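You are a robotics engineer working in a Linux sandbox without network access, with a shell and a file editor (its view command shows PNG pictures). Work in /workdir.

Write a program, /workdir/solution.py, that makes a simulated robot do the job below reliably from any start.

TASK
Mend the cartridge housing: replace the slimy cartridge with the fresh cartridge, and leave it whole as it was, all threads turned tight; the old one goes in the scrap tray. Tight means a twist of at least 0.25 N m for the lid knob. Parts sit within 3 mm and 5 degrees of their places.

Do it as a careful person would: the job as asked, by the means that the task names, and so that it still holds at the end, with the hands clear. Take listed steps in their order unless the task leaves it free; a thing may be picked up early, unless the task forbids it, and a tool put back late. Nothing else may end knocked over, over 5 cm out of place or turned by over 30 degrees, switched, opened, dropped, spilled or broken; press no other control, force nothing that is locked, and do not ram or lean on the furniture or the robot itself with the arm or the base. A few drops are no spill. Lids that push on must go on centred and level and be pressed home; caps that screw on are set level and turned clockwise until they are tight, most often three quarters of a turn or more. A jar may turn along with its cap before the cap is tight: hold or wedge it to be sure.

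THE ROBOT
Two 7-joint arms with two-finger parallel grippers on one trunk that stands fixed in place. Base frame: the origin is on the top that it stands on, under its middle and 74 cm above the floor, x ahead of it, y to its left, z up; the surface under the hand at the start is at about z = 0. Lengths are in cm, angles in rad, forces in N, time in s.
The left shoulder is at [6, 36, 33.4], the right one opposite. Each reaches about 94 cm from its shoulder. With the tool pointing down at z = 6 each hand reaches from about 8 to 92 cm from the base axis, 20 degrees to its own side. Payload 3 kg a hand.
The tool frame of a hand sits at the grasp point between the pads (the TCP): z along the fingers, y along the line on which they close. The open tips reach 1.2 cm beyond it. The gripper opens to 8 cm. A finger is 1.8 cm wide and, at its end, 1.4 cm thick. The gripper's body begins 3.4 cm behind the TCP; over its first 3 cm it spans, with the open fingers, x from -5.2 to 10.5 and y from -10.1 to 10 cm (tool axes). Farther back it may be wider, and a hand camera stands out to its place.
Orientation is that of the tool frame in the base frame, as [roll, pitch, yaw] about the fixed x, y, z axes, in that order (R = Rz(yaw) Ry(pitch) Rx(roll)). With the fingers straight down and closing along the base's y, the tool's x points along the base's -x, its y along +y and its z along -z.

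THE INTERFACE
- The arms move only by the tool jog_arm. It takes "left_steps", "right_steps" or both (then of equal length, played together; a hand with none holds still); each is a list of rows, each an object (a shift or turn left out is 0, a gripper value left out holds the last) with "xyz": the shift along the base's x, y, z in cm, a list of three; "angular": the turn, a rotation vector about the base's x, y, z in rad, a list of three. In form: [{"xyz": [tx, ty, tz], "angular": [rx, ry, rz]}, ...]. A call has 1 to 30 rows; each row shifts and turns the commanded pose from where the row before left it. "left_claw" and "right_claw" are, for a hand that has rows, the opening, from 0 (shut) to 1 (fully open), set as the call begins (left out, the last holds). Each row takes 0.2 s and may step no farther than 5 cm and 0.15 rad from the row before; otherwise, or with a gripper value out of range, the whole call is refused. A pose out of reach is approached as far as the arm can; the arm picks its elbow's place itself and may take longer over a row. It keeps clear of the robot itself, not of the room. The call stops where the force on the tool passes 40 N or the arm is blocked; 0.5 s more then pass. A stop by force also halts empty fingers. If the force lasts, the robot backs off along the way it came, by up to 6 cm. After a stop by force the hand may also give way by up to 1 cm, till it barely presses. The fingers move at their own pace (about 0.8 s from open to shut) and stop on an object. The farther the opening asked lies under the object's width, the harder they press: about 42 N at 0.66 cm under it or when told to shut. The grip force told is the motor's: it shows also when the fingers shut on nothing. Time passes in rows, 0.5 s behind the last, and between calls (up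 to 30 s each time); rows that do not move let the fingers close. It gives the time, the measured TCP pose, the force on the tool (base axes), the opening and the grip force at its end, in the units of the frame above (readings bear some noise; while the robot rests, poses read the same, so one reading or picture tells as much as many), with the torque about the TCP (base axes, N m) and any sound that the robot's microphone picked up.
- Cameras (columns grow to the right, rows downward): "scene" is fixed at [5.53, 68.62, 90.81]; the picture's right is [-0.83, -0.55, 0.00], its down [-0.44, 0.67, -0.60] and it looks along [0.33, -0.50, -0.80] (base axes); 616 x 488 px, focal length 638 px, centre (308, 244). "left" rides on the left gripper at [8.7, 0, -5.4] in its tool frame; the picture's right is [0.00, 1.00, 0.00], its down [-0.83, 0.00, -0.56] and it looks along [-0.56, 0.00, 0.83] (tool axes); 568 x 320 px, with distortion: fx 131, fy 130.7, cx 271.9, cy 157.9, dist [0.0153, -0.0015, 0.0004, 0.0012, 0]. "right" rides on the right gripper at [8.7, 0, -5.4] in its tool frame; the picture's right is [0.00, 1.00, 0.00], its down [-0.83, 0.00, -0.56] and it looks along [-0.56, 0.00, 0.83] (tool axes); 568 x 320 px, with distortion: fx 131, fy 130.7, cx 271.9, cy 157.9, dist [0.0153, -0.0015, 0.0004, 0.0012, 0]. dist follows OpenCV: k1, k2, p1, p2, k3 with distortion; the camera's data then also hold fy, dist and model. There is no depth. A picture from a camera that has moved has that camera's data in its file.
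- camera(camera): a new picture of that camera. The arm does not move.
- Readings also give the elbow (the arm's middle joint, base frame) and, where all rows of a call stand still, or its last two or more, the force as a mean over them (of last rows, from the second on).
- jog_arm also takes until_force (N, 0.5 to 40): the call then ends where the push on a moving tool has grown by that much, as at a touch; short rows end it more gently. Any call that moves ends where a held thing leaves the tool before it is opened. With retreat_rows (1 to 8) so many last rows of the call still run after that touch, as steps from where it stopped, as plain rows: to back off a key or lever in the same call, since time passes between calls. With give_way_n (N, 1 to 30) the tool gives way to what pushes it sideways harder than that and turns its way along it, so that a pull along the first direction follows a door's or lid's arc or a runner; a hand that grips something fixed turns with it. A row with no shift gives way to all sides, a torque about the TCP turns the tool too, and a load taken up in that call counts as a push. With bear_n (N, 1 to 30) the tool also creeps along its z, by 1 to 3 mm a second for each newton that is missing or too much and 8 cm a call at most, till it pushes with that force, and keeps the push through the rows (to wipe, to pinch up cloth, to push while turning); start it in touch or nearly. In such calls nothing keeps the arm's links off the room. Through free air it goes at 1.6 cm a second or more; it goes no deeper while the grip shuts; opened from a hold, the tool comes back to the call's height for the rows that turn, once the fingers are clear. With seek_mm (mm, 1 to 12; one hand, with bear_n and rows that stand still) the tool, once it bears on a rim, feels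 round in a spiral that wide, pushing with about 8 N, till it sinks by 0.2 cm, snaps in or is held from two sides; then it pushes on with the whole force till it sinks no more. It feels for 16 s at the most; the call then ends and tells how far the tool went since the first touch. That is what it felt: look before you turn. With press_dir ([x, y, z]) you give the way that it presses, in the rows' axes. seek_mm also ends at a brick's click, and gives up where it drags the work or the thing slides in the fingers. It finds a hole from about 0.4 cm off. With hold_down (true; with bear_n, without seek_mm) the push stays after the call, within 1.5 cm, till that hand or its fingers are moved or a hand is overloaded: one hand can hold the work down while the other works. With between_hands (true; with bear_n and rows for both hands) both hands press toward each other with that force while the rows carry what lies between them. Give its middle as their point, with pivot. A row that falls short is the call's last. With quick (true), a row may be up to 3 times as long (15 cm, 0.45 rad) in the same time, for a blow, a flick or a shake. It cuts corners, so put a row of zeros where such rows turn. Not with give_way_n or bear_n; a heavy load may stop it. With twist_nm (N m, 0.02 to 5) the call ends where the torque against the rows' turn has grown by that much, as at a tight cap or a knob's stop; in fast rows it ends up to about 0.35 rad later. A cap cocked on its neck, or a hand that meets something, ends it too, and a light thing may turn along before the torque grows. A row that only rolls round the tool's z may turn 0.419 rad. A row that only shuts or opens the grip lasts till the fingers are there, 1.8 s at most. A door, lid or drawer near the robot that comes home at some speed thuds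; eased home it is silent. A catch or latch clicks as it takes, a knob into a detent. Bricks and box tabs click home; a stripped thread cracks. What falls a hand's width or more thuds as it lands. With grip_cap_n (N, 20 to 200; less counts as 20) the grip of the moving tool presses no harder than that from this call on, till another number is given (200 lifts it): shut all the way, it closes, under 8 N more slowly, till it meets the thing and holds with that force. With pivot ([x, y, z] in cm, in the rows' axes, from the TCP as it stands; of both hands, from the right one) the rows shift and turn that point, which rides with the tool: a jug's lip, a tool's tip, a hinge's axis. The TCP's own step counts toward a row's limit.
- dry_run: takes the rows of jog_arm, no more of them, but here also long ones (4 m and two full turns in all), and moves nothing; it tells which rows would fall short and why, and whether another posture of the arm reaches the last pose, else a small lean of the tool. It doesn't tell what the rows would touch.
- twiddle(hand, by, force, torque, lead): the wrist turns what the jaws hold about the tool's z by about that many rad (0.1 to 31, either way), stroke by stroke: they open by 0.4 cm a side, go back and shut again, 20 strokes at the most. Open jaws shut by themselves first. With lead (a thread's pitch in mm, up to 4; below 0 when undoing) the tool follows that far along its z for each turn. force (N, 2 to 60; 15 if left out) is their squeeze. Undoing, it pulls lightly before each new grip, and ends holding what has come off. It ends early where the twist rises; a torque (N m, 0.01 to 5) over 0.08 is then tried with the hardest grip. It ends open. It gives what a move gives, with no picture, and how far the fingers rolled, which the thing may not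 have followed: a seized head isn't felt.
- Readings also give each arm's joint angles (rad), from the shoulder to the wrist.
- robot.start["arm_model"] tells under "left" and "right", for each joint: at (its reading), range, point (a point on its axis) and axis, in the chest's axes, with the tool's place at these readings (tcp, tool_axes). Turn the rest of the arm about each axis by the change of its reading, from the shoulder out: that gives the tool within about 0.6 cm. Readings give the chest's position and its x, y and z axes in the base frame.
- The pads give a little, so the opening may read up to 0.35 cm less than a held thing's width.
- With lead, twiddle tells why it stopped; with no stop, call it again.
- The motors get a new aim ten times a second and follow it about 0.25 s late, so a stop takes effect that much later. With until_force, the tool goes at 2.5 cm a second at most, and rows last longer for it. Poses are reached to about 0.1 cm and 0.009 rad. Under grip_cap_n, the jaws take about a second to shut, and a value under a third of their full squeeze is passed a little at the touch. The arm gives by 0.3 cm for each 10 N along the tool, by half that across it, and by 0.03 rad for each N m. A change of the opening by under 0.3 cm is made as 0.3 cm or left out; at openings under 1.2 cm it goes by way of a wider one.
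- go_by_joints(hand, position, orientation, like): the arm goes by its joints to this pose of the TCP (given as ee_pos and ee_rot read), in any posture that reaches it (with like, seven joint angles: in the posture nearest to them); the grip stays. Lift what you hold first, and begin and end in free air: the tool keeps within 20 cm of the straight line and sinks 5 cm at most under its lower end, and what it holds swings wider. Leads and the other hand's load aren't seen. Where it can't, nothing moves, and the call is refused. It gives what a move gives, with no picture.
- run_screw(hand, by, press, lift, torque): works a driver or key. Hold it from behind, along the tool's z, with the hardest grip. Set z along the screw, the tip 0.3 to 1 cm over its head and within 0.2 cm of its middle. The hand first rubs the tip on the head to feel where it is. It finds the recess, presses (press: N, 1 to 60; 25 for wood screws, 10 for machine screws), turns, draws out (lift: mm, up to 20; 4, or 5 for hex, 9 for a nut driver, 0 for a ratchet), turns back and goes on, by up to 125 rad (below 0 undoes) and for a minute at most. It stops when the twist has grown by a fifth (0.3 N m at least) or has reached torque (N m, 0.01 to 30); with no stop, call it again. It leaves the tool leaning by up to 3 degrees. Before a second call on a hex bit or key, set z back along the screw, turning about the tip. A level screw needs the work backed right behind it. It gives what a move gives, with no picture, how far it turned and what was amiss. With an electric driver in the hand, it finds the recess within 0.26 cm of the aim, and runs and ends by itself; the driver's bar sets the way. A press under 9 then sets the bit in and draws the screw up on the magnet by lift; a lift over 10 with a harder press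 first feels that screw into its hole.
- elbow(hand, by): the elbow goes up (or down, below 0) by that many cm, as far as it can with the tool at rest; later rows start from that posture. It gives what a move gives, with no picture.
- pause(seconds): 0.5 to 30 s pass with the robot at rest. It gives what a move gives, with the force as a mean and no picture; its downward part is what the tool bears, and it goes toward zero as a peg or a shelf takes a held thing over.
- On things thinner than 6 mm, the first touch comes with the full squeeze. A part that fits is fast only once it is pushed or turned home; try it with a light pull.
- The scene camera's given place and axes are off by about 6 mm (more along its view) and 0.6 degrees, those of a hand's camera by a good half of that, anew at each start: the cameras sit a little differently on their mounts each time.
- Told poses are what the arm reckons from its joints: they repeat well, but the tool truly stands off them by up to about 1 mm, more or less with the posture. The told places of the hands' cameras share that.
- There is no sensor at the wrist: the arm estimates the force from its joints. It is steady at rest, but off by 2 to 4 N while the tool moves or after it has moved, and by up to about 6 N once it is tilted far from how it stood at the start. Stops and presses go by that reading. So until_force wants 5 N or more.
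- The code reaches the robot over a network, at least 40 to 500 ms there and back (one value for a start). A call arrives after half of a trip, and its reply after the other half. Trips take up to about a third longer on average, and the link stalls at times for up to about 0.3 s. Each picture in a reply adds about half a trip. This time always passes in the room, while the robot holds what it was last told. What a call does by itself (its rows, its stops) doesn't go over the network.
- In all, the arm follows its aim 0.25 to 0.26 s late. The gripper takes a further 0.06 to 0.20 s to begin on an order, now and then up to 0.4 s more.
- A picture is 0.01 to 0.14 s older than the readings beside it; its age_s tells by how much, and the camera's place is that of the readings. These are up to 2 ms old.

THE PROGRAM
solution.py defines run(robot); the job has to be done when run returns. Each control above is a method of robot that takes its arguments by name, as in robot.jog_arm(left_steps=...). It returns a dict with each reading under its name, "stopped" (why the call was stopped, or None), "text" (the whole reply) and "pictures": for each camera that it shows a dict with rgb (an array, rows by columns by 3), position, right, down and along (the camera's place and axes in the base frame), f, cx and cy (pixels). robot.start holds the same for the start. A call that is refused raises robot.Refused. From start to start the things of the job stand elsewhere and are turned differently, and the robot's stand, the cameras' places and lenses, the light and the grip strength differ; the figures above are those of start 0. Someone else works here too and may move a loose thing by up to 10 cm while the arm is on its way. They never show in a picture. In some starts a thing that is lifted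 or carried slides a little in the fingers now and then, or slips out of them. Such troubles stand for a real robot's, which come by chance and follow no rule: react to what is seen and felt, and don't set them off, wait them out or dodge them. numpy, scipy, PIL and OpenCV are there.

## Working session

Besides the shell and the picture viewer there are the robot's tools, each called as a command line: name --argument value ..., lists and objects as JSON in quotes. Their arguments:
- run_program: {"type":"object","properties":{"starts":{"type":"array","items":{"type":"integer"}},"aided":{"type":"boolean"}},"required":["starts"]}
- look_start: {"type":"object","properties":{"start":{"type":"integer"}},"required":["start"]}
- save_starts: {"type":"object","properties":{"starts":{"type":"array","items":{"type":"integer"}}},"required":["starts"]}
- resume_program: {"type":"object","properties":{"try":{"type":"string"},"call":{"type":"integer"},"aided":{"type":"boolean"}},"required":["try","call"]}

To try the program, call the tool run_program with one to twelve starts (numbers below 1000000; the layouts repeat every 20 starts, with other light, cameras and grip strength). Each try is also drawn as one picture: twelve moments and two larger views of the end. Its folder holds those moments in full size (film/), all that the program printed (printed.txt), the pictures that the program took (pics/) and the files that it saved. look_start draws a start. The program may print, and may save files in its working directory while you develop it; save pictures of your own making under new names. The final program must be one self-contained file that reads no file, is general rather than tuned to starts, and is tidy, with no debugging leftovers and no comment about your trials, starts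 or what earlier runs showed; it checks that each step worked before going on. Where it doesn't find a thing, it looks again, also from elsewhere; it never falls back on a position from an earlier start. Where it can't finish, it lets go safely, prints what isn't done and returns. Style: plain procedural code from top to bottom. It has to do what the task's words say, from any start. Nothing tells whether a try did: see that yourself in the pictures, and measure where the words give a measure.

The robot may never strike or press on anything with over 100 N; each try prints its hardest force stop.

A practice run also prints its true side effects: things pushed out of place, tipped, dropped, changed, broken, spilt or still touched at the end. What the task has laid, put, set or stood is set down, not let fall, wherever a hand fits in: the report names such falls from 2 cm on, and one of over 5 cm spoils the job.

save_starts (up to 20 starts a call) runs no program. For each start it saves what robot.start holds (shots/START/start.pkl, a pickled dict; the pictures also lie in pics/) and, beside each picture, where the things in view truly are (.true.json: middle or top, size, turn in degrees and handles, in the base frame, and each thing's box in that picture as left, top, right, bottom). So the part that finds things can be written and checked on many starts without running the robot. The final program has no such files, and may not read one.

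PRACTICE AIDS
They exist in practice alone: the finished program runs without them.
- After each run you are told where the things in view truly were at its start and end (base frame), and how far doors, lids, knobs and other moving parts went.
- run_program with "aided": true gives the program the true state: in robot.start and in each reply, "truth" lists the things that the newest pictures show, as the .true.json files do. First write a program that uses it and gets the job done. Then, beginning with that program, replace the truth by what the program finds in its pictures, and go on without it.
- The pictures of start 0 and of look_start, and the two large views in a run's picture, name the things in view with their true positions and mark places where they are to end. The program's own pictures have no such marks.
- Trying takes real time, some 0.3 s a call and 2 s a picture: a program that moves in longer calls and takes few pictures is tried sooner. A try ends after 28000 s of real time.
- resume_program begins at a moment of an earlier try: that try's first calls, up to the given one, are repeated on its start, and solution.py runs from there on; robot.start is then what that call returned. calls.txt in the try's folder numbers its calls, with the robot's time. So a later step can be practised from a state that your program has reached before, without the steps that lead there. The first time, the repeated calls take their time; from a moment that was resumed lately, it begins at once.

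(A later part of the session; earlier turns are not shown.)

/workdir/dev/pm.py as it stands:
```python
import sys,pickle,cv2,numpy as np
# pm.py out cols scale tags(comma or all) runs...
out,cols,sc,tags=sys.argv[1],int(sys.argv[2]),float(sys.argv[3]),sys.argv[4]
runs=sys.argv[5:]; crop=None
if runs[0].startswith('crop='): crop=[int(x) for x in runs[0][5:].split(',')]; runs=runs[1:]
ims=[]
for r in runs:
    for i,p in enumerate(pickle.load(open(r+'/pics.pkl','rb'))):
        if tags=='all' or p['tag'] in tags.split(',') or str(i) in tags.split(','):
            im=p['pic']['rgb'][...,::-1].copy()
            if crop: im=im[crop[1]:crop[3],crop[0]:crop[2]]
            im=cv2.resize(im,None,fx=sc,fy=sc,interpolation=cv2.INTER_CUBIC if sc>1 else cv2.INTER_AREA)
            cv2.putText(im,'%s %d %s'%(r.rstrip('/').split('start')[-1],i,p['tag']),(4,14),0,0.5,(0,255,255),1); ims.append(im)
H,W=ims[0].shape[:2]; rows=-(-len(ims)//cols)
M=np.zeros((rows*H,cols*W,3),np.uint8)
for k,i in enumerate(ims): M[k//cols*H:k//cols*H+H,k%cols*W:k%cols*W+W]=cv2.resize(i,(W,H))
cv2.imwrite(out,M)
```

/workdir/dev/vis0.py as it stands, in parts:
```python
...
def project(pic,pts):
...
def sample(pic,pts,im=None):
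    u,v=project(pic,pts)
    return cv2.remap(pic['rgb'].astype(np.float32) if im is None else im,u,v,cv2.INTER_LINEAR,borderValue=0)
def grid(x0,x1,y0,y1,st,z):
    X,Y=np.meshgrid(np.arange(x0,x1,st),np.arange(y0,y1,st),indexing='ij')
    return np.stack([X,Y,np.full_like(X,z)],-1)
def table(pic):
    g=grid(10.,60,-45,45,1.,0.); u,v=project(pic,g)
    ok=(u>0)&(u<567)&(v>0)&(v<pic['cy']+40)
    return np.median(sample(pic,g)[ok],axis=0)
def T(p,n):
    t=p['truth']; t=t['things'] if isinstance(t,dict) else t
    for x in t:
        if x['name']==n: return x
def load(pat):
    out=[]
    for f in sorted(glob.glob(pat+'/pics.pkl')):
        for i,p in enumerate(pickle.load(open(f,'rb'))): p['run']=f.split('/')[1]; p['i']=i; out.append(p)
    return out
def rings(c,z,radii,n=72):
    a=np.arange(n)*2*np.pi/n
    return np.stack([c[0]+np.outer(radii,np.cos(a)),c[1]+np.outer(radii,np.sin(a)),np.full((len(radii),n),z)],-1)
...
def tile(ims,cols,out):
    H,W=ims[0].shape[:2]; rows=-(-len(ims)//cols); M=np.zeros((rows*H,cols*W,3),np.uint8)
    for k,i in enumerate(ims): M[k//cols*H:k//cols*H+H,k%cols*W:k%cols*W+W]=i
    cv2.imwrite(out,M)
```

View /workdir/pics/m.png

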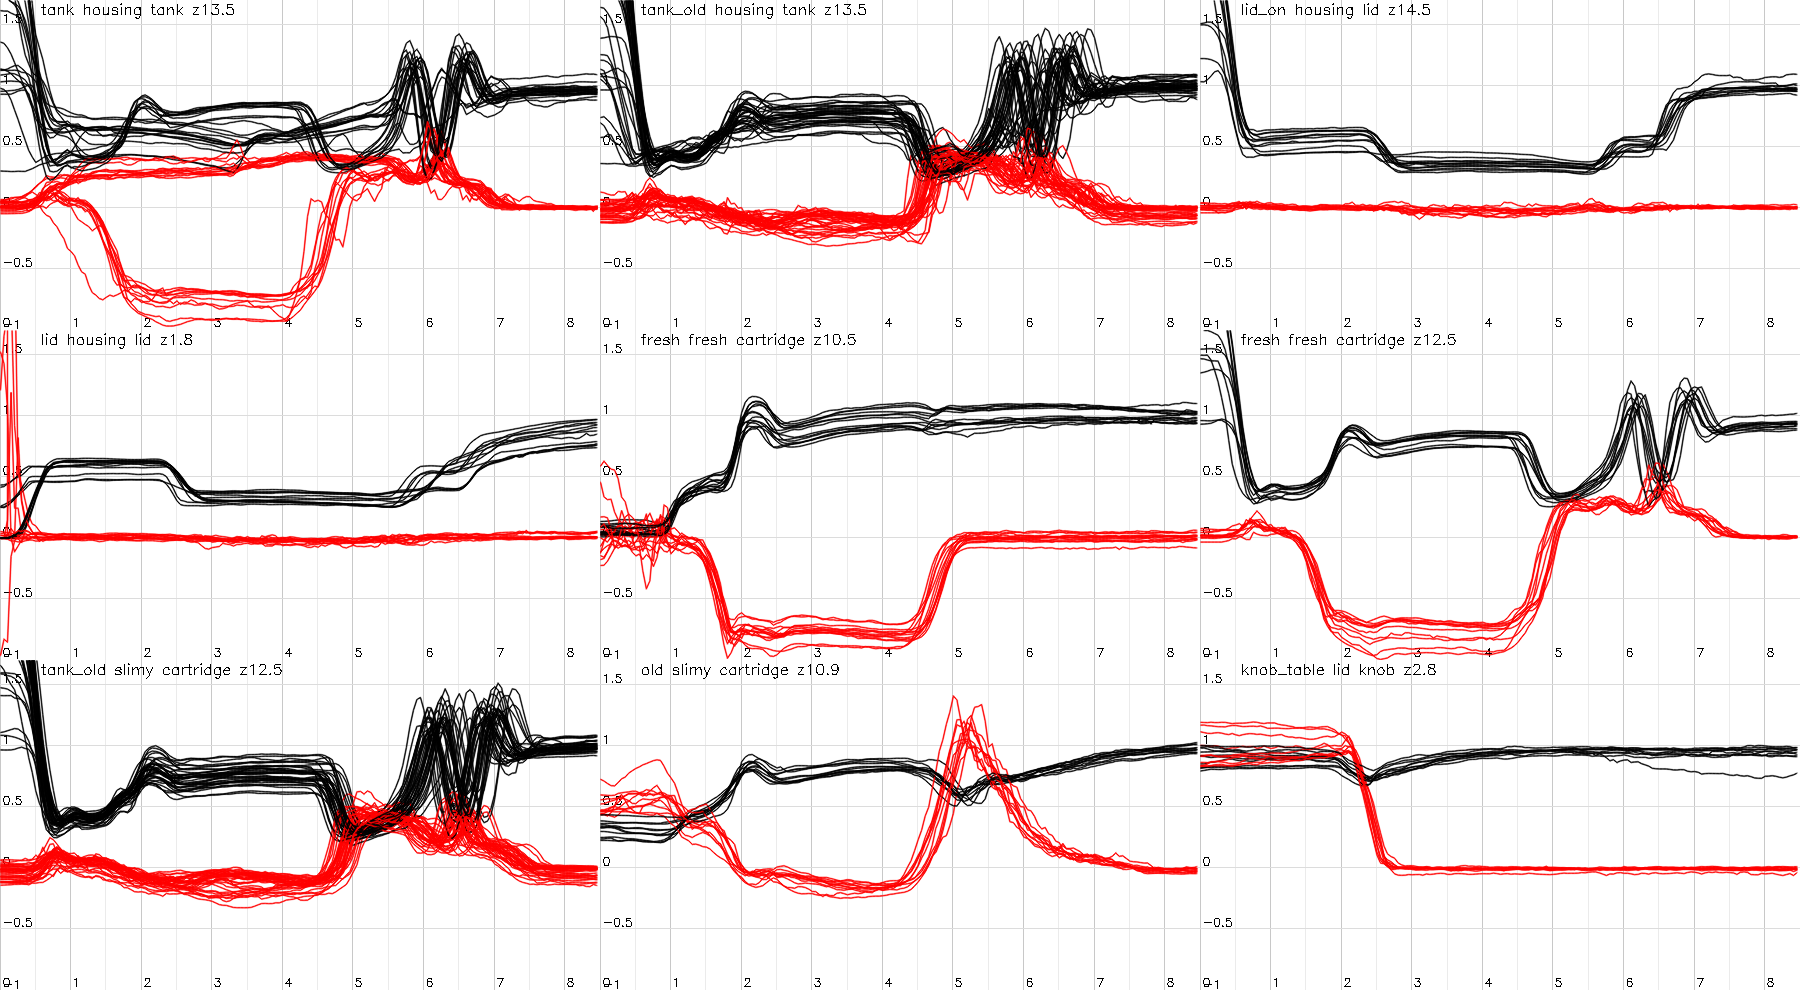

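```bash
cd /workdir; cat > /tmp/t3.py <<'E'
import sys; sys.path.insert(0,'dev')
from vis0 import *
P=[p for p in load('runs/018_*') if p['tag']=='over']
ims=[]
for p in P:
    pic=p['pic']; g=grid(-5.,75,-65,65,0.5,0.); s=sample(pic,g)/table(pic)
    s=cv2.GaussianBlur(s,(0,0),1)
    b=s.mean(2); ch=s/(b[...,None]+1e-3)-1
    a=np.clip(s[...,::-1]*128,0,255).astype(np.uint8)
    c=np.clip(128+ch[...,::-1]*900,0,255).astype(np.uint8)
    ims.append(np.hstack([a[::-1,::-1],c[::-1,::-1]]))
tile(ims,3,'pics/m.png')
E
python /tmp/t3.py
```

```text
(no output)
```

View /workdir/pics/m.png

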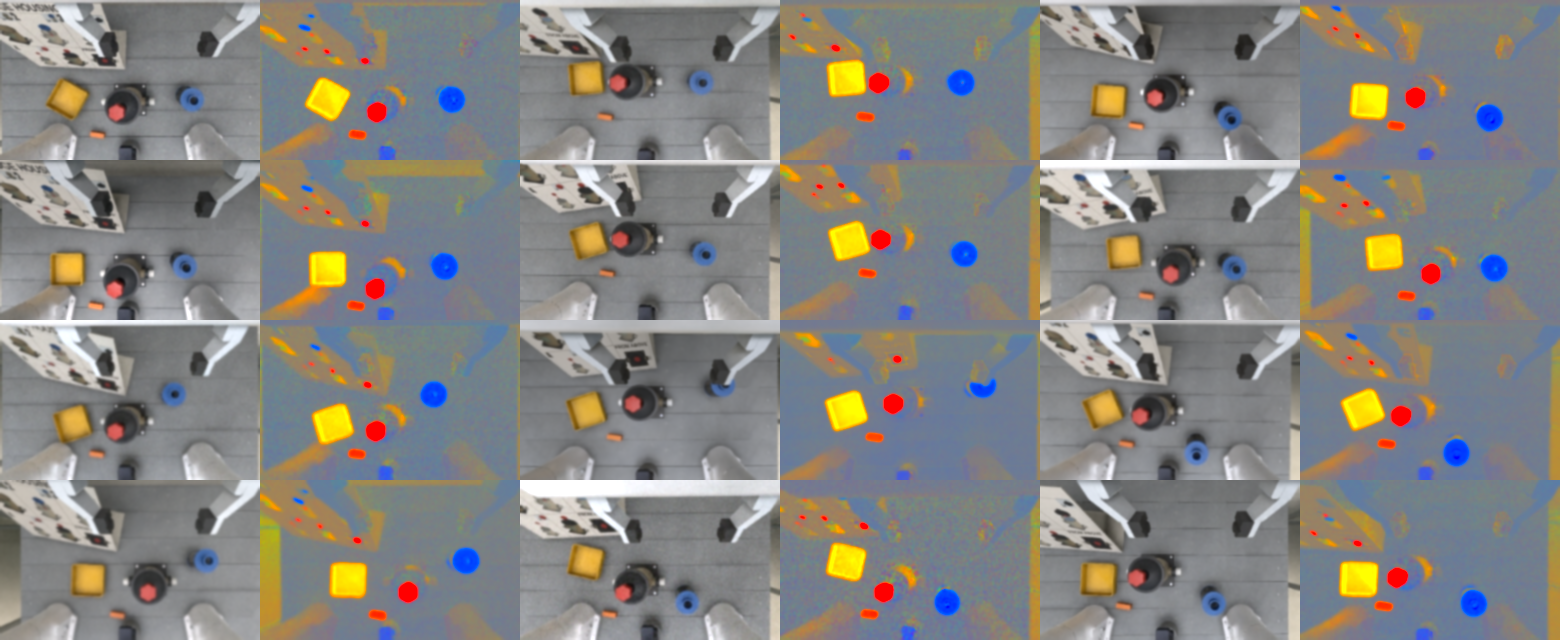

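```bash
cd /workdir; cat > /tmp/t4.py <<'E'
import sys; sys.path.insert(0,'dev')
from vis0 import *
from scipy.spatial.transform import Rotation
def feat(kind,c):
    R,G,B=c[...,0],c[...,1],c[...,2]; S=R+G+B+0.15
    return {'knob':(R-G)/S,'fresh':(B-R)/S,'old':(G-R)/S,'lid':S/3,'tank':S/3}[kind]
SH={'knob':(2.4,2.8),'fresh':(4.75,10.5),'old':(4.75,10.5),'lid':(2.15,5.8),'tank':(6.03,13.5)}
def outline(pic,kind,c,base):
    R,h=SH[kind]; a=np.arange(72)*2*np.pi/72; radii=R+np.arange(-0.7,0.71,0.04); c=np.array(c,float)
    A=np.stack([np.ones(72),np.cos(a),np.sin(a),np.cos(6*a),np.sin(6*a)],1)
    im=pic['rgb'].astype(np.float32)/table(pic)
    for _ in range(4):
        f=feat(kind,sample(pic,rings(c,base+h,radii),im))
        fall=np.maximum(-np.diff(cv2.GaussianBlur(f,(0,0),0.7,sigmaY=1.5),axis=0),0)
        w=(fall/(fall.max(0)+1e-9))**4+1e-9
        r=(radii[1:]-0.02)@w/w.sum(0)
        wt=np.ones(72)
        for _ in range(6):
            x=np.linalg.lstsq(A*wt[:,None],r*wt,rcond=None)[0]; res=r-A@x; wt=1/np.sqrt(1+(res/0.05)**2)
        c+=x[1:3]
    return c,x[0],np.mean(np.abs(res)<0.12),np.degrees(np.arctan2(x[4],x[3]))/6,np.hypot(x[3],x[4])
NAME={'knob':'lid knob','fresh':'fresh cartridge','old':'slimy cartridge','lid':'housing lid','tank':'housing tank'}
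if __name__=='__main__':
  P=load('runs/01[67]_*'); stat={}
  for run in sorted({p['run'] for p in P}):
    Q=[p for p in P if p['run']==run]
    K=[p for p in Q if p['tag']=='knob'][:3]; A=[];b=[];rr=[]
    for p in K:
        t=T(p,'lid knob'); c,r,q,ph,amp=outline(p['pic'],'knob',t['centre'][:2],18.5)
        ax=Rotation.from_euler('xyz',p['rot']).as_matrix(); yaw=np.arctan2(-ax[0,1],ax[1,1]); C,S=np.cos(yaw),np.sin(yaw)
        A+=[[1,0,C,-S],[0,1,S,C]]; b+=list(c); rr.append(r)
    x=np.linalg.lstsq(np.array(A),np.array(b),rcond=None)[0]; res=np.array(A)@x-b
    dz=(p['pic']['position'][2]-21.3)*(SH['knob'][0]/np.mean(rr)-1)
    off=ax.T@np.array([-(C*x[2]-S*x[3]),-(S*x[2]+C*x[3]),dz])
    print(run,'hc err',(x[:2]-t['centre'][:2]).round(2),'e',x[2:].round(2),'res %.3f'%np.abs(res).max(),'r',np.round(rr,3),'dz %.2f'%dz,'ph %.1f amp %.2f'%(ph,amp))
    for p in Q:
        if p['hand']!='right' or p['tag'].startswith(('held','over')): continue
        pic=dict(p['pic']); pic['position']=np.array(pic['position'])+Rotation.from_euler('xyz',p['rot']).apply(off)
        for kind,n in NAME.items():
            t=T(p,n)
            if not t or np.linalg.norm(np.array(t['centre'][:2])-pic['position'][:2])>1.6 or t['tilt']>5: continue
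            if kind=='lid' and p['tag'] in('knob','end'): continue
            if kind in('tank','old','fresh') and p['tag'] not in('tank','tank_old','fresh','old'): continue
            c,r,q,ph,amp=outline(pic,kind,np.array(t['centre'][:2])+[0.2,-0.2],t['foot_top_z'][0])
            stat.setdefault((kind,t['foot_top_z'][0]>1),[]).append([*(c-t['centre'][:2]),*(c-t['centre'][:2]-(x[:2]-T(K[0],'lid knob')['centre'][:2])),r,q,(ph-t['yaw']+30)%60-30])
  for k,v in stat.items():
    v=np.array(v); print(k,len(v),'mean',v.mean(0).round(2),'sd',v.std(0).round(3),'max',np.abs(v[:,:4]).max(0).round(2),'qmin',v[:,5].min().round(2))
E
python /tmp/t4.py
```

```text
016_start12 hc err [ 0.15 -0.01] e [-0.08  0.09] res 0.005 r [2.462 2.46  2.44 ] dz -0.32 ph 0.1 amp 0.15
016_start4 hc err [-0.02 -0.07] e [-0.08 -0.03] res 0.010 r [2.465 2.462 2.449] dz -0.35 ph 0.0 amp 0.15
017_start0 hc err [0.02 0.11] e [-0.12 -0.01] res 0.014 r [2.558 2.559 2.545] dz -0.89 ph -0.1 amp 0.16
017_start1 hc err [ 0.04 -0.1 ] e [-0.48 -0.46] res 0.007 r [2.408 2.41  2.402] dz -0.04 ph -0.4 amp 0.14
017_start10 hc err [-0.03  0.07] e [-0.26 -0.03] res 0.002 r [2.518 2.516 2.512] dz -0.68 ph 0.0 amp 0.15
017_start14 hc err [-0.11 -0.01] e [ 0.04 -0.26] res 0.019 r [2.517 2.504 2.494] dz -0.61 ph -0.5 amp 0.15
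017_start2 hc err [ 0.07 -0.  ] e [ 0.07 -0.3 ] res 0.003 r [2.495 2.488 2.477] dz -0.51 ph -0.0 amp 0.15
017_start3 hc err [-0.1  -0.02] e [ 0.06 -0.33] res 0.002 r [2.547 2.548 2.526] dz -0.81 ph 0.1 amp 0.16
017_start5 hc err [-0.04  0.06] e [-0.16 -0.39] res 0.012 r [2.443 2.441 2.434] dz -0.24 ph 0.0 amp 0.15
017_start6 hc err [-0.08 -0.03] e [-0.   -0.13] res 0.008 r [2.383 2.385 2.369] dz 0.13 ph -0.0 amp 0.15
017_start7 hc err [-0.08 -0.  ] e [-0.03 -0.34] res 0.004 r [2.547 2.542 2.546] dz -0.84 ph 0.5 amp 0.15
017_start9 hc err [-0.01 -0.05] e [ 0.04 -0.34] res 0.005 r [2.494 2.488 2.482] dz -0.52 ph -0.1 amp 0.15
('knob', True) 46 mean [-0.02 -0.   -0.01  0.    2.4   1.    3.88] sd [7.9000e-02 5.8000e-02 1.8000e-02 1.6000e-02 2.1000e-02 0.0000e+00
 2.9545e+01] max [0.16 0.13 0.06 0.06] qmin 1.0
('lid', True) 22 mean [ 0.01  0.    0.02  0.01  2.03  1.   -1.36] sd [7.2000e-02 4.7000e-02 2.3000e-02 2.8000e-02 1.1000e-02 1.0000e-02
 1.0862e+01] max [0.18 0.1  0.05 0.07] qmin 0.96
('old', True) 12 mean [-0.08 -0.03 -0.06 -0.03  4.8   0.99  9.76] sd [7.800e-02 5.300e-02 2.000e-02 2.200e-02 1.900e-02 9.000e-03 1.011e+01] max [0.21 0.12 0.1  0.07] qmin 0.97
('tank', False) 47 mean [-0.   -0.02  0.01 -0.02  5.91  0.87 -1.92] sd [ 0.074  0.051  0.024  0.022  0.025  0.031 15.355] max [0.17 0.11 0.05 0.07] qmin 0.78
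('fresh', False) 14 mean [-0.   -0.    0.01 -0.01  4.62  0.99 -0.18] sd [ 0.067  0.046  0.038  0.042  0.02   0.032 16.286] max [0.12 0.08 0.09 0.08] qmin 0.88
('fresh', True) 22 mean [-0.05 -0.03 -0.04 -0.03  4.78  0.98 -1.61] sd [ 0.08   0.049  0.047  0.045  0.046  0.068 18.432] max [0.25 0.13 0.14 0.14] qmin 0.75
('lid', False) 14 mean [-0.02  0.01  0.01  0.    2.04  0.98 -2.99] sd [9.700e-02 7.200e-02 4.400e-02 6.700e-02 1.400e-02 6.100e-02 2.317e+01] max [0.16 0.12 0.1  0.09] qmin 0.76
('knob', False) 10 mean [-0.02 -0.01 -0.02  0.    2.3   1.   -0.07] sd [9.0000e-02 5.5000e-02 3.9000e-02 4.7000e-02 1.3000e-02 0.0000e+00
 2.9674e+01] max [0.13 0.1  0.07 0.1 ] qmin 1.0
```

```bash
cd /workdir; python dev/pm.py pics/m.png 4 4.0 3,20 crop=222,120,322,220 runs/017_start1 runs/017_start5;  python dev/pm.py pics/m2.png 6 3.0 dknob1,dknob2 crop=222,120,322,220 runs/018_start*
```

```text
(no output)
```

View /workdir/pics/m.png

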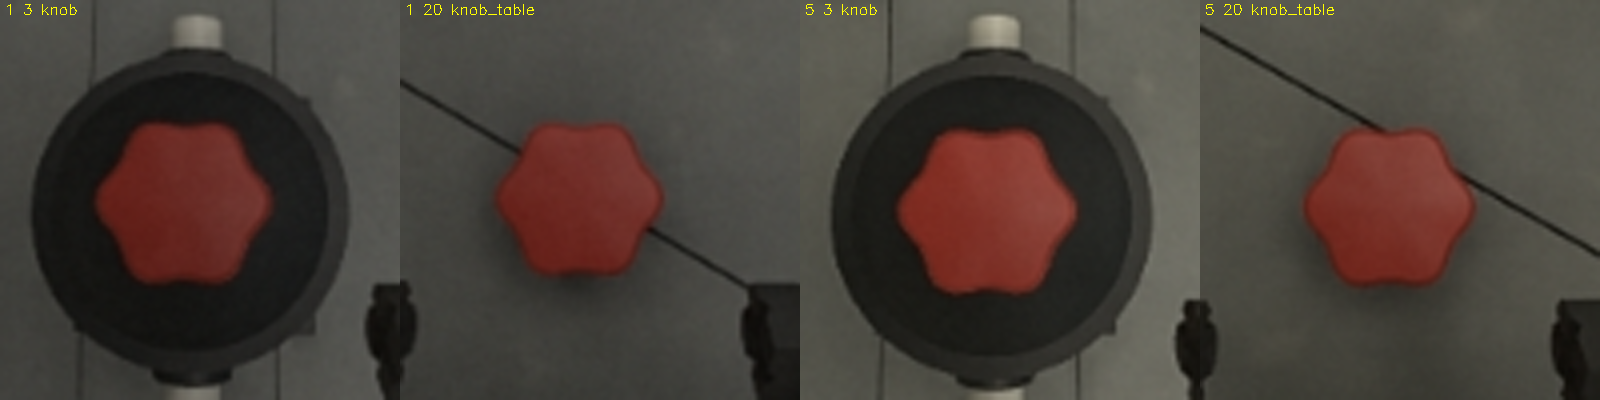

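View /workdir/pics/m2.png

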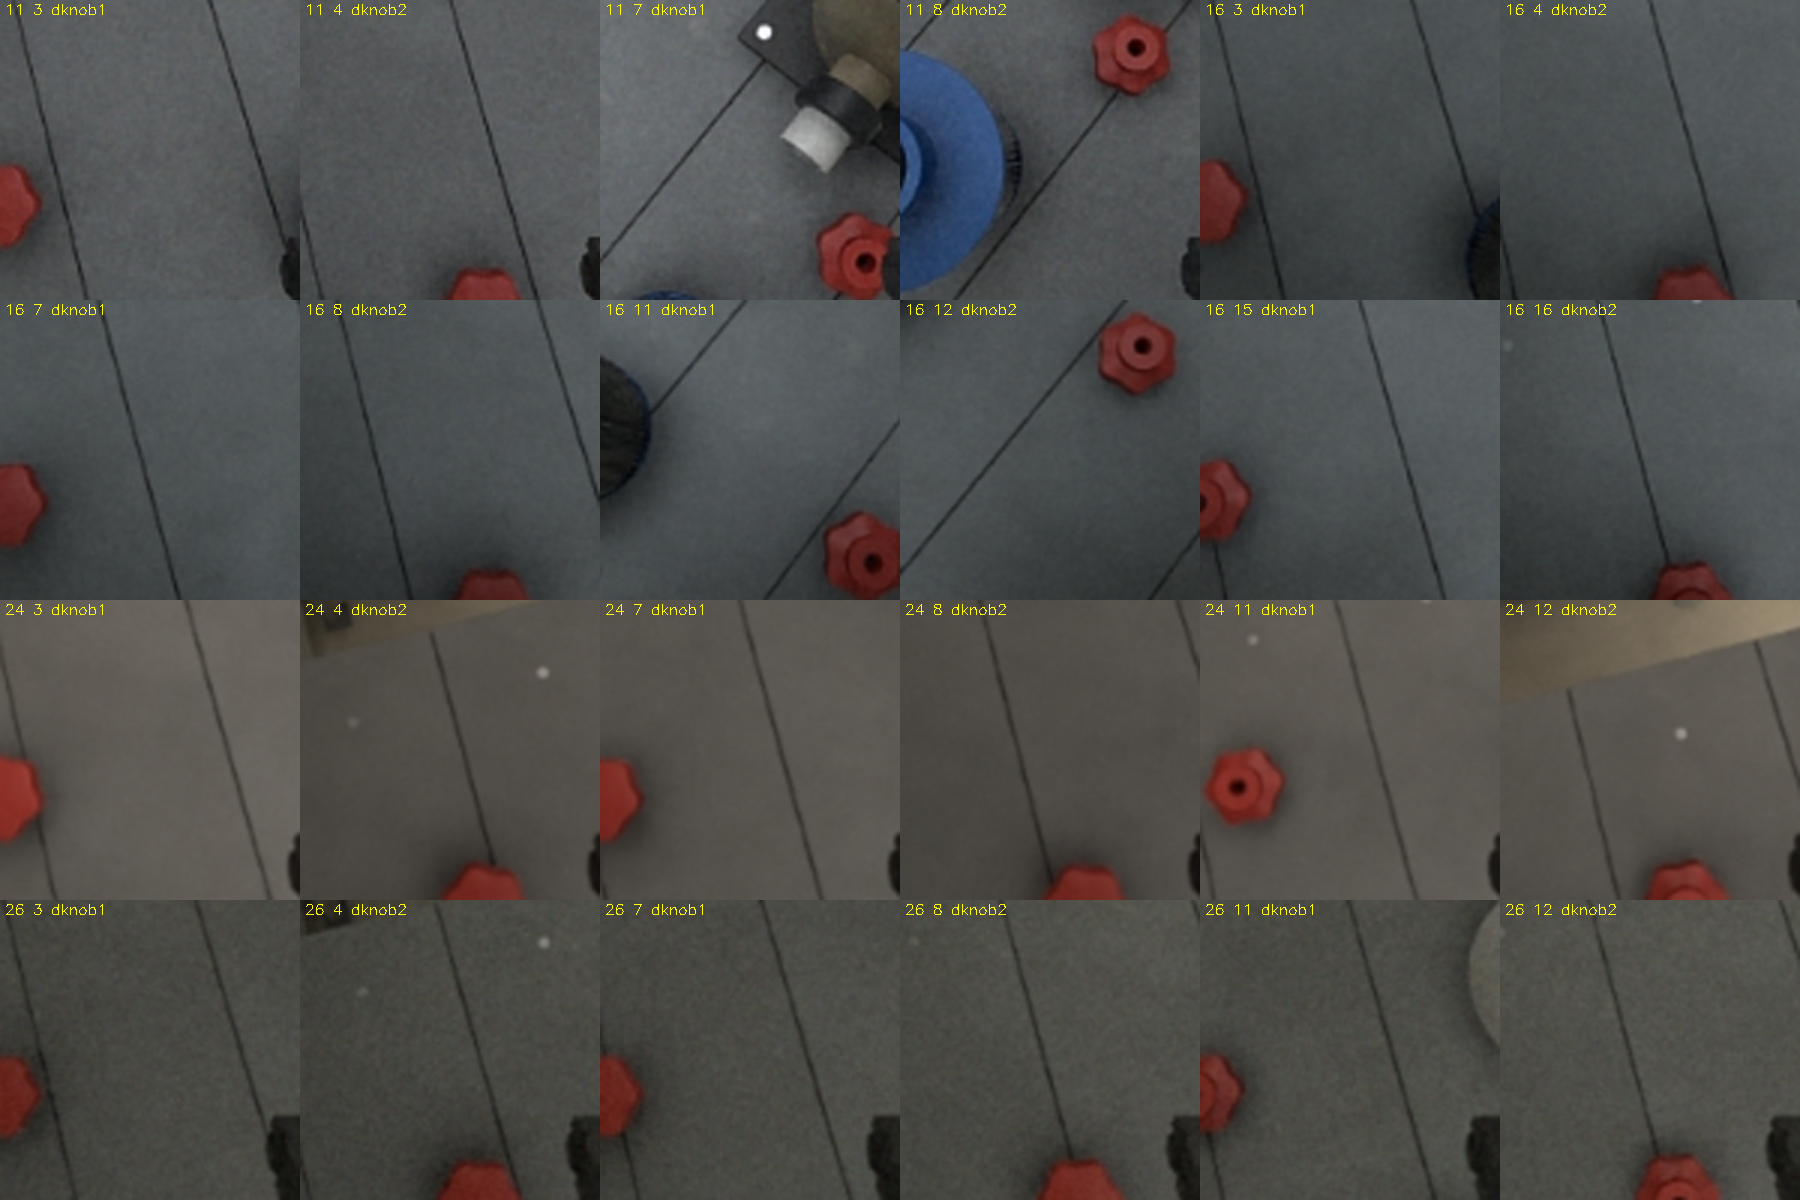

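```bash
cd /workdir; cat runs/017_start1/printed.txt; sed -i "s|return {'knob':(R-G)/S,'fresh':(B-R)/S,'old':(G-R)/S,'lid':S/3,'tank':S/3}\[kind\]|return {'knob':(R-G),'fresh':(B-R),'old':(G-R),'lid':S/3,'tank':S/3}[kind]|; s|'knob':(2.4,2.8)|'knob':(2.35,2.8)|" /tmp/t4.py; sed -i '1a import numpy; numpy.set_printoptions(suppress=True,linewidth=200)' /tmp/t4.py; python /tmp/t4.py
```

```text
housing [35.  0.] fresh [ 42.3 -32.7] spots [ 56. -18.] [ 60. -44.]
errs [0.12 0.02] [-0.3  -0.04]
  undone t150 r [3.497e+01 3.000e-02 2.145e+01] gap 4.38 F [-2.0, 0.1, 0.0] it has come off its thre ('lid knob', [0.0, -0.0, -0.6], 'tilt', 0)
  down t308 r [34.99  0.25 14.2 ] gap 4.08 F [-0.3, 0.7, 0.6]  ('fresh cartridge', [0.0, -0.2, -5.9], 'tilt', 0)
  touch 1.58 t346 r [35.06  0.   19.38] gap 4.38 F [-3.9, -0.2, -0.5]  ('housing lid', [0.0, 0.0, -2.1], 'tilt', 0)
     stopped in row 3 (right hand): it sank and bears again, or is held from two sides; the commanded pose is now the measured one stopped in row 3 (right hand): it sank and bears again, or is held from two sides; the commanded pose is now the measured one
  seek t358 r [35.    0.1  17.67] gap 4.38 F [-2.7, -6.6, 1.6] d from two sides; the commanded pose is  ('housing lid', [0.0, 0.0, -2.1], 'tilt', 0)
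  touch 0.05 t395 r [34.92 -0.12 21.05] gap 4.38 F [3.5, 5.6, -4.0]  ('lid knob', [0.1, 0.0, -0.7], 'tilt', 0)
  tight 27.4 t527 r [34.97  0.09 20.26] gap 6.69 F [-0.8, -0.1, -0.1] the twist at the wrist rose to  ('lid knob', [-0.1, -0.1, -0.4], 'tilt', 0)
  check the twist at the wrist rose to the torque asked for 0.017
016_start12 hc err [ 0.14 -0.01] e [-0.08  0.09] res 0.004 r [2.348 2.348 2.345] dz 0.02 ph 0.1 amp 0.15
016_start4 hc err [-0.04 -0.07] e [-0.07 -0.04] res 0.011 r [2.364 2.358 2.36 ] dz -0.07 ph 0.1 amp 0.15
017_start0 hc err [0.   0.11] e [-0.11 -0.01] res 0.013 r [2.436 2.435 2.437] dz -0.52 ph -0.1 amp 0.16
017_start1 hc err [ 0.03 -0.09] e [-0.48 -0.46] res 0.006 r [2.288 2.287 2.287] dz 0.40 ph -0.3 amp 0.15
017_start10 hc err [-0.05  0.08] e [-0.26 -0.03] res 0.001 r [2.404 2.401 2.406] dz -0.33 ph 0.1 amp 0.15
017_start14 hc err [-0.13 -0.01] e [ 0.06 -0.25] res 0.020 r [2.396 2.388 2.387] dz -0.25 ph -0.4 amp 0.16
017_start2 hc err [0.05 0.01] e [ 0.07 -0.31] res 0.001 r [2.37  2.364 2.363] dz -0.10 ph 0.0 amp 0.15
017_start3 hc err [-0.12 -0.02] e [ 0.06 -0.33] res 0.003 r [2.436 2.432 2.426] dz -0.49 ph 0.1 amp 0.16
017_start5 hc err [-0.06  0.07] e [-0.16 -0.39] res 0.008 r [2.327 2.324 2.323] dz 0.16 ph 0.1 amp 0.15
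017_start6 hc err [-0.08 -0.03] e [ 0.   -0.14] res 0.009 r [2.283 2.284 2.285] dz 0.43 ph -0.2 amp 0.15
017_start7 hc err [-0.09  0.  ] e [-0.03 -0.33] res 0.006 r [2.423 2.425 2.429] dz -0.46 ph 0.5 amp 0.15
017_start9 hc err [-0.02 -0.05] e [ 0.05 -0.33] res 0.003 r [2.379 2.376 2.378] dz -0.17 ph -0.0 amp 0.16
('knob', True) 46 mean [-0.03 -0.01 -0.   -0.    2.35  1.    3.9 ] sd [ 0.077  0.058  0.016  0.016  0.005  0.    29.556] max [0.17 0.13 0.05 0.08] qmin 1.0
('lid', True) 22 mean [ 0.01 -0.    0.04 -0.    2.07  1.   -1.31] sd [ 0.069  0.048  0.023  0.027  0.014  0.009 10.798] max [0.18 0.1  0.09 0.07] qmin 0.96
('old', True) 12 mean [-0.03 -0.02  0.   -0.02  4.76  0.98 10.3 ] sd [0.077 0.058 0.016 0.027 0.011 0.031 7.493] max [0.15 0.12 0.03 0.07] qmin 0.9
('tank', False) 47 mean [ 0.   -0.02  0.03 -0.02  6.    0.98 -0.18] sd [0.071 0.053 0.024 0.023 0.011 0.032 3.246] max [0.16 0.12 0.07 0.07] qmin 0.89
('fresh', False) 14 mean [-0.02 -0.01  0.01 -0.02  4.71  1.   -0.61] sd [ 0.066  0.048  0.036  0.044  0.016  0.    16.304] max [0.12 0.09 0.08 0.09] qmin 1.0
('fresh', True) 22 mean [ 0.01 -0.02  0.03 -0.02  4.72  0.97 -4.63] sd [ 0.074  0.05   0.042  0.043  0.042  0.079 16.136] max [0.18 0.12 0.11 0.13] qmin 0.72
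('lid', False) 14 mean [-0.02  0.01  0.02 -0.01  2.07  0.99 -2.75] sd [ 0.094  0.071  0.044  0.066  0.01   0.054 23.011] max [0.15 0.15 0.12 0.11] qmin 0.79
('knob', False) 10 mean [-0.04 -0.02 -0.02 -0.01  2.33  1.   -0.06] sd [ 0.088  0.055  0.037  0.043  0.008  0.    29.691] max [0.15 0.1  0.05 0.08] qmin 1.0
```

```bash
cd /workdir; cat > /tmp/t5.py <<'E'
import sys; sys.path.insert(0,'dev')
from vis0 import *
np.set_printoptions(suppress=True,linewidth=200,precision=3)
P=load('runs/01[678]_*'); st={}
def F(pic):
    im=cv2.GaussianBlur(pic['rgb'].astype(np.float32),(0,0),1.0)/table(pic); S=im.sum(2)+0.05
    return np.stack([(im[...,0]-im[...,1])/S,(im[...,1]-im[...,2])/S,S/3],-1).astype(np.float32)
def add(k,p,f,pts):
    u,v=project(p['pic'],pts); ok=(u>2)&(u<565)&(v>2)&(v<p['pic']['cy']+28)
    if ok.mean()<0.6: return
    s=sample(p['pic'],pts,f)[ok]; st.setdefault(k,[]).append(np.percentile(s,[15,50,85],axis=0))
for p in P:
    if p['tag'].startswith('held'): continue
    f=F(p['pic']); cam=p['pic']['position']; far='far' if p['tag'].startswith('over') else 'near'
    for n,rr,h in (('lid knob',[0.5,1,1.5],2.8),('fresh cartridge',[3.2,3.6,4],10.5),('slimy cartridge',[3.2,3.6,4],10.5),('housing lid',[3.5,4.5,5.3],2.5),('housing lid',[1,1.4],5.8),('housing tank',[5.0,5.4,5.8,6.6],13.5),('scrap tray',[5.5,6],0.4)):
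        t=T(p,n)
        if not t or t['tilt']>5: continue
        if far=='near' and np.linalg.norm(np.array(t['centre'][:2])-cam[:2])>10: continue
        if n in('housing tank','slimy cartridge') and p['tag'] not in('tank','tank_old','old','overL'): continue
        if n=='fresh cartridge' and p['tag'] in('lid','end'): continue
        if n=='housing lid' and h>5 and p['tag'] not in('lid','lid_on'): continue
        add((n,h,far),p,f,rings(t['centre'],t['foot_top_z'][0]+h,np.array(rr)))
    if p['tag']=='over':
        t=T(p,'housing lid'); c=np.array(t['centre'])
        add(('table',),p,f,rings(c+[0,-15,0],0,np.array([1,2,3.])))
        a=f[...,0].copy(); u,v=project(p['pic'],grid(c[0]-22,c[0]-12,c[1]+13,c[1]+21,0.3,1.)); s=cv2.remap(f,u,v,1).reshape(-1,3); s=s[np.argsort(-s[:,0])[:40]]
        st.setdefault(('comb',),[]).append(np.percentile(s,[15,50,85],axis=0))
for k,v in sorted(st.items()):
    v=np.array(v); print(k,len(v),'\n   lo',np.percentile(v[:,0],3,axis=0),'medrange',v[:,1].min(0),v[:,1].max(0),'hi',np.percentile(v[:,2],97,axis=0))
E
python /tmp/t5.py; python dev/pm.py pics/m.png 6 1.5 dlid0,dlid1 crop=172,70,372,230 runs/018_start*;  grep -h -i "lid" runs/018_start*/printed.txt | cut -c1-200 | head -40
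```

```text
('comb',) 24 
   lo [0.19  0.101 0.558] medrange [0.185 0.096 0.678] [0.238 0.131 1.332] hi [0.24  0.133 1.345]
('fresh cartridge', 10.5, 'far') 25 
   lo [-0.12  -0.193  0.819] medrange [-0.109 -0.182  0.868] [-0.08  -0.146  1.063] hi [-0.07  -0.131  1.098]
('fresh cartridge', 10.5, 'near') 110 
   lo [-0.125 -0.184  0.707] medrange [-0.117 -0.181  0.777] [-0.07  -0.121  1.143] hi [-0.064 -0.104  1.149]
('housing lid', 2.5, 'far') 25 
   lo [-0.014 -0.023  0.32 ] medrange [-0.009 -0.016  0.404] [0.004 0.002 0.547] hi [0.29  0.013 1.091]
('housing lid', 2.5, 'near') 83 
   lo [-0.021 -0.034  0.281] medrange [-0.018 -0.049  0.31 ] [0.005 0.01  0.503] hi [0.288 0.026 0.732]
('housing lid', 5.8, 'near') 38 
   lo [-0.002 -0.008  0.415] medrange [-0.001 -0.007  0.459] [0.006 0.007 0.705] hi [0.01  0.009 0.713]
('housing tank', 13.5, 'near') 54 
   lo [0.008 0.011 0.321] medrange [0.02  0.042 0.45 ] [0.041 0.084 0.997] hi [0.052 0.113 1.201]
('lid knob', 2.8, 'far') 25 
   lo [0.207 0.003 0.871] medrange [0.26  0.007 0.971] [0.321 0.017 1.226] hi [0.33  0.019 1.228]
('lid knob', 2.8, 'near') 63 
   lo [ 0.231 -0.003  0.722] medrange [ 0.247 -0.015  0.755] [0.37  0.024 1.109] hi [0.395 0.028 1.154]
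('scrap tray', 0.4, 'far') 11 
   lo [0.064 0.14  1.005] medrange [0.058 0.152 1.1  ] [0.102 0.217 1.254] hi [0.107 0.226 1.311]
('scrap tray', 0.4, 'near') 23 
   lo [-0.079 -0.009  0.732] medrange [-0.069  0.004  0.835] [0.1   0.209 1.247] hi [0.103 0.204 1.276]
('slimy cartridge', 10.5, 'near') 47 
   lo [-0.076 -0.031  0.568] medrange [-0.068 -0.019  0.661] [-0.031  0.025  1.03 ] hi [-0.024  0.046  1.073]
('table',) 24 
   lo [-0.009 -0.011  0.851] medrange [-0.008 -0.01   0.877] [-0.002  0.001  1.2  ] hi [0.001 0.002 1.173]
  !! grip descent stopped t233 r [ 31.9  -14.02  10.2 ] gap 7.49 F [-0.1, -0.1, 0.9]  after the stop); the commanded pose is  ('lid knob', [-0.2, -0.3, -8.8], 'tilt', 180)
{'name': 'housing lid', 'centre': [48.2, -15.4, 2.9], 'size': [13.6, 13.6, 5.8], 'yaw': -132.0, 'tilt': 180, 'foot_top_z': [0.0, 5.8]}
{'name': 'housing lid', 'centre': [53.1, -22.8, 3.6], 'size': [13.6, 13.6, 5.8], 'yaw': -88.0, 'tilt': 136, 'foot_top_z': [-4.7, 12.0]}
{'name': 'housing lid', 'centre': [35.3, -16.5, 3.6], 'size': [13.6, 13.6, 5.8], 'yaw': -100.0, 'tilt': 136, 'foot_top_z': [-4.3, 11.5]}
{'name': 'housing lid', 'centre': [56.0, -21.8, 2.9], 'size': [13.6, 13.6, 5.8], 'yaw': 2.0, 'tilt': 0, 'foot_top_z': [0.0, 5.8]}
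  !! grip descent stopped t252 r [ 33.68 -44.86   7.13] gap 7.49 F [-0.7, 0.7, -0.1]  ('lid knob', [-0.1, -0.0, -5.7], 'tilt', 180)
{'name': 'housing lid', 'centre': [62.0, -11.9, 2.9], 'size': [13.6, 13.6, 5.8], 'yaw': 9.0, 'tilt': 0, 'foot_top_z': [0.0, 5.8]}
  !! grip descent stopped t260 r [ 32.   -35.28  17.89] gap 7.46 F [0.3, 0.9, 1.0]  ('lid knob', [0.0, 0.3, -16.5], 'tilt', 180)
{'name': 'housing lid', 'centre': [66.4, -3.9, 2.9], 'size': [13.6, 13.6, 5.8], 'yaw': 67.0, 'tilt': 0, 'foot_top_z': [0.0, 5.8]}
{'name': 'housing lid', 'centre': [48.1, -14.0, 2.9], 'size': [13.6, 13.6, 5.8], 'yaw': -110.0, 'tilt': 180, 'foot_top_z': [0.0, 5.8]}
```

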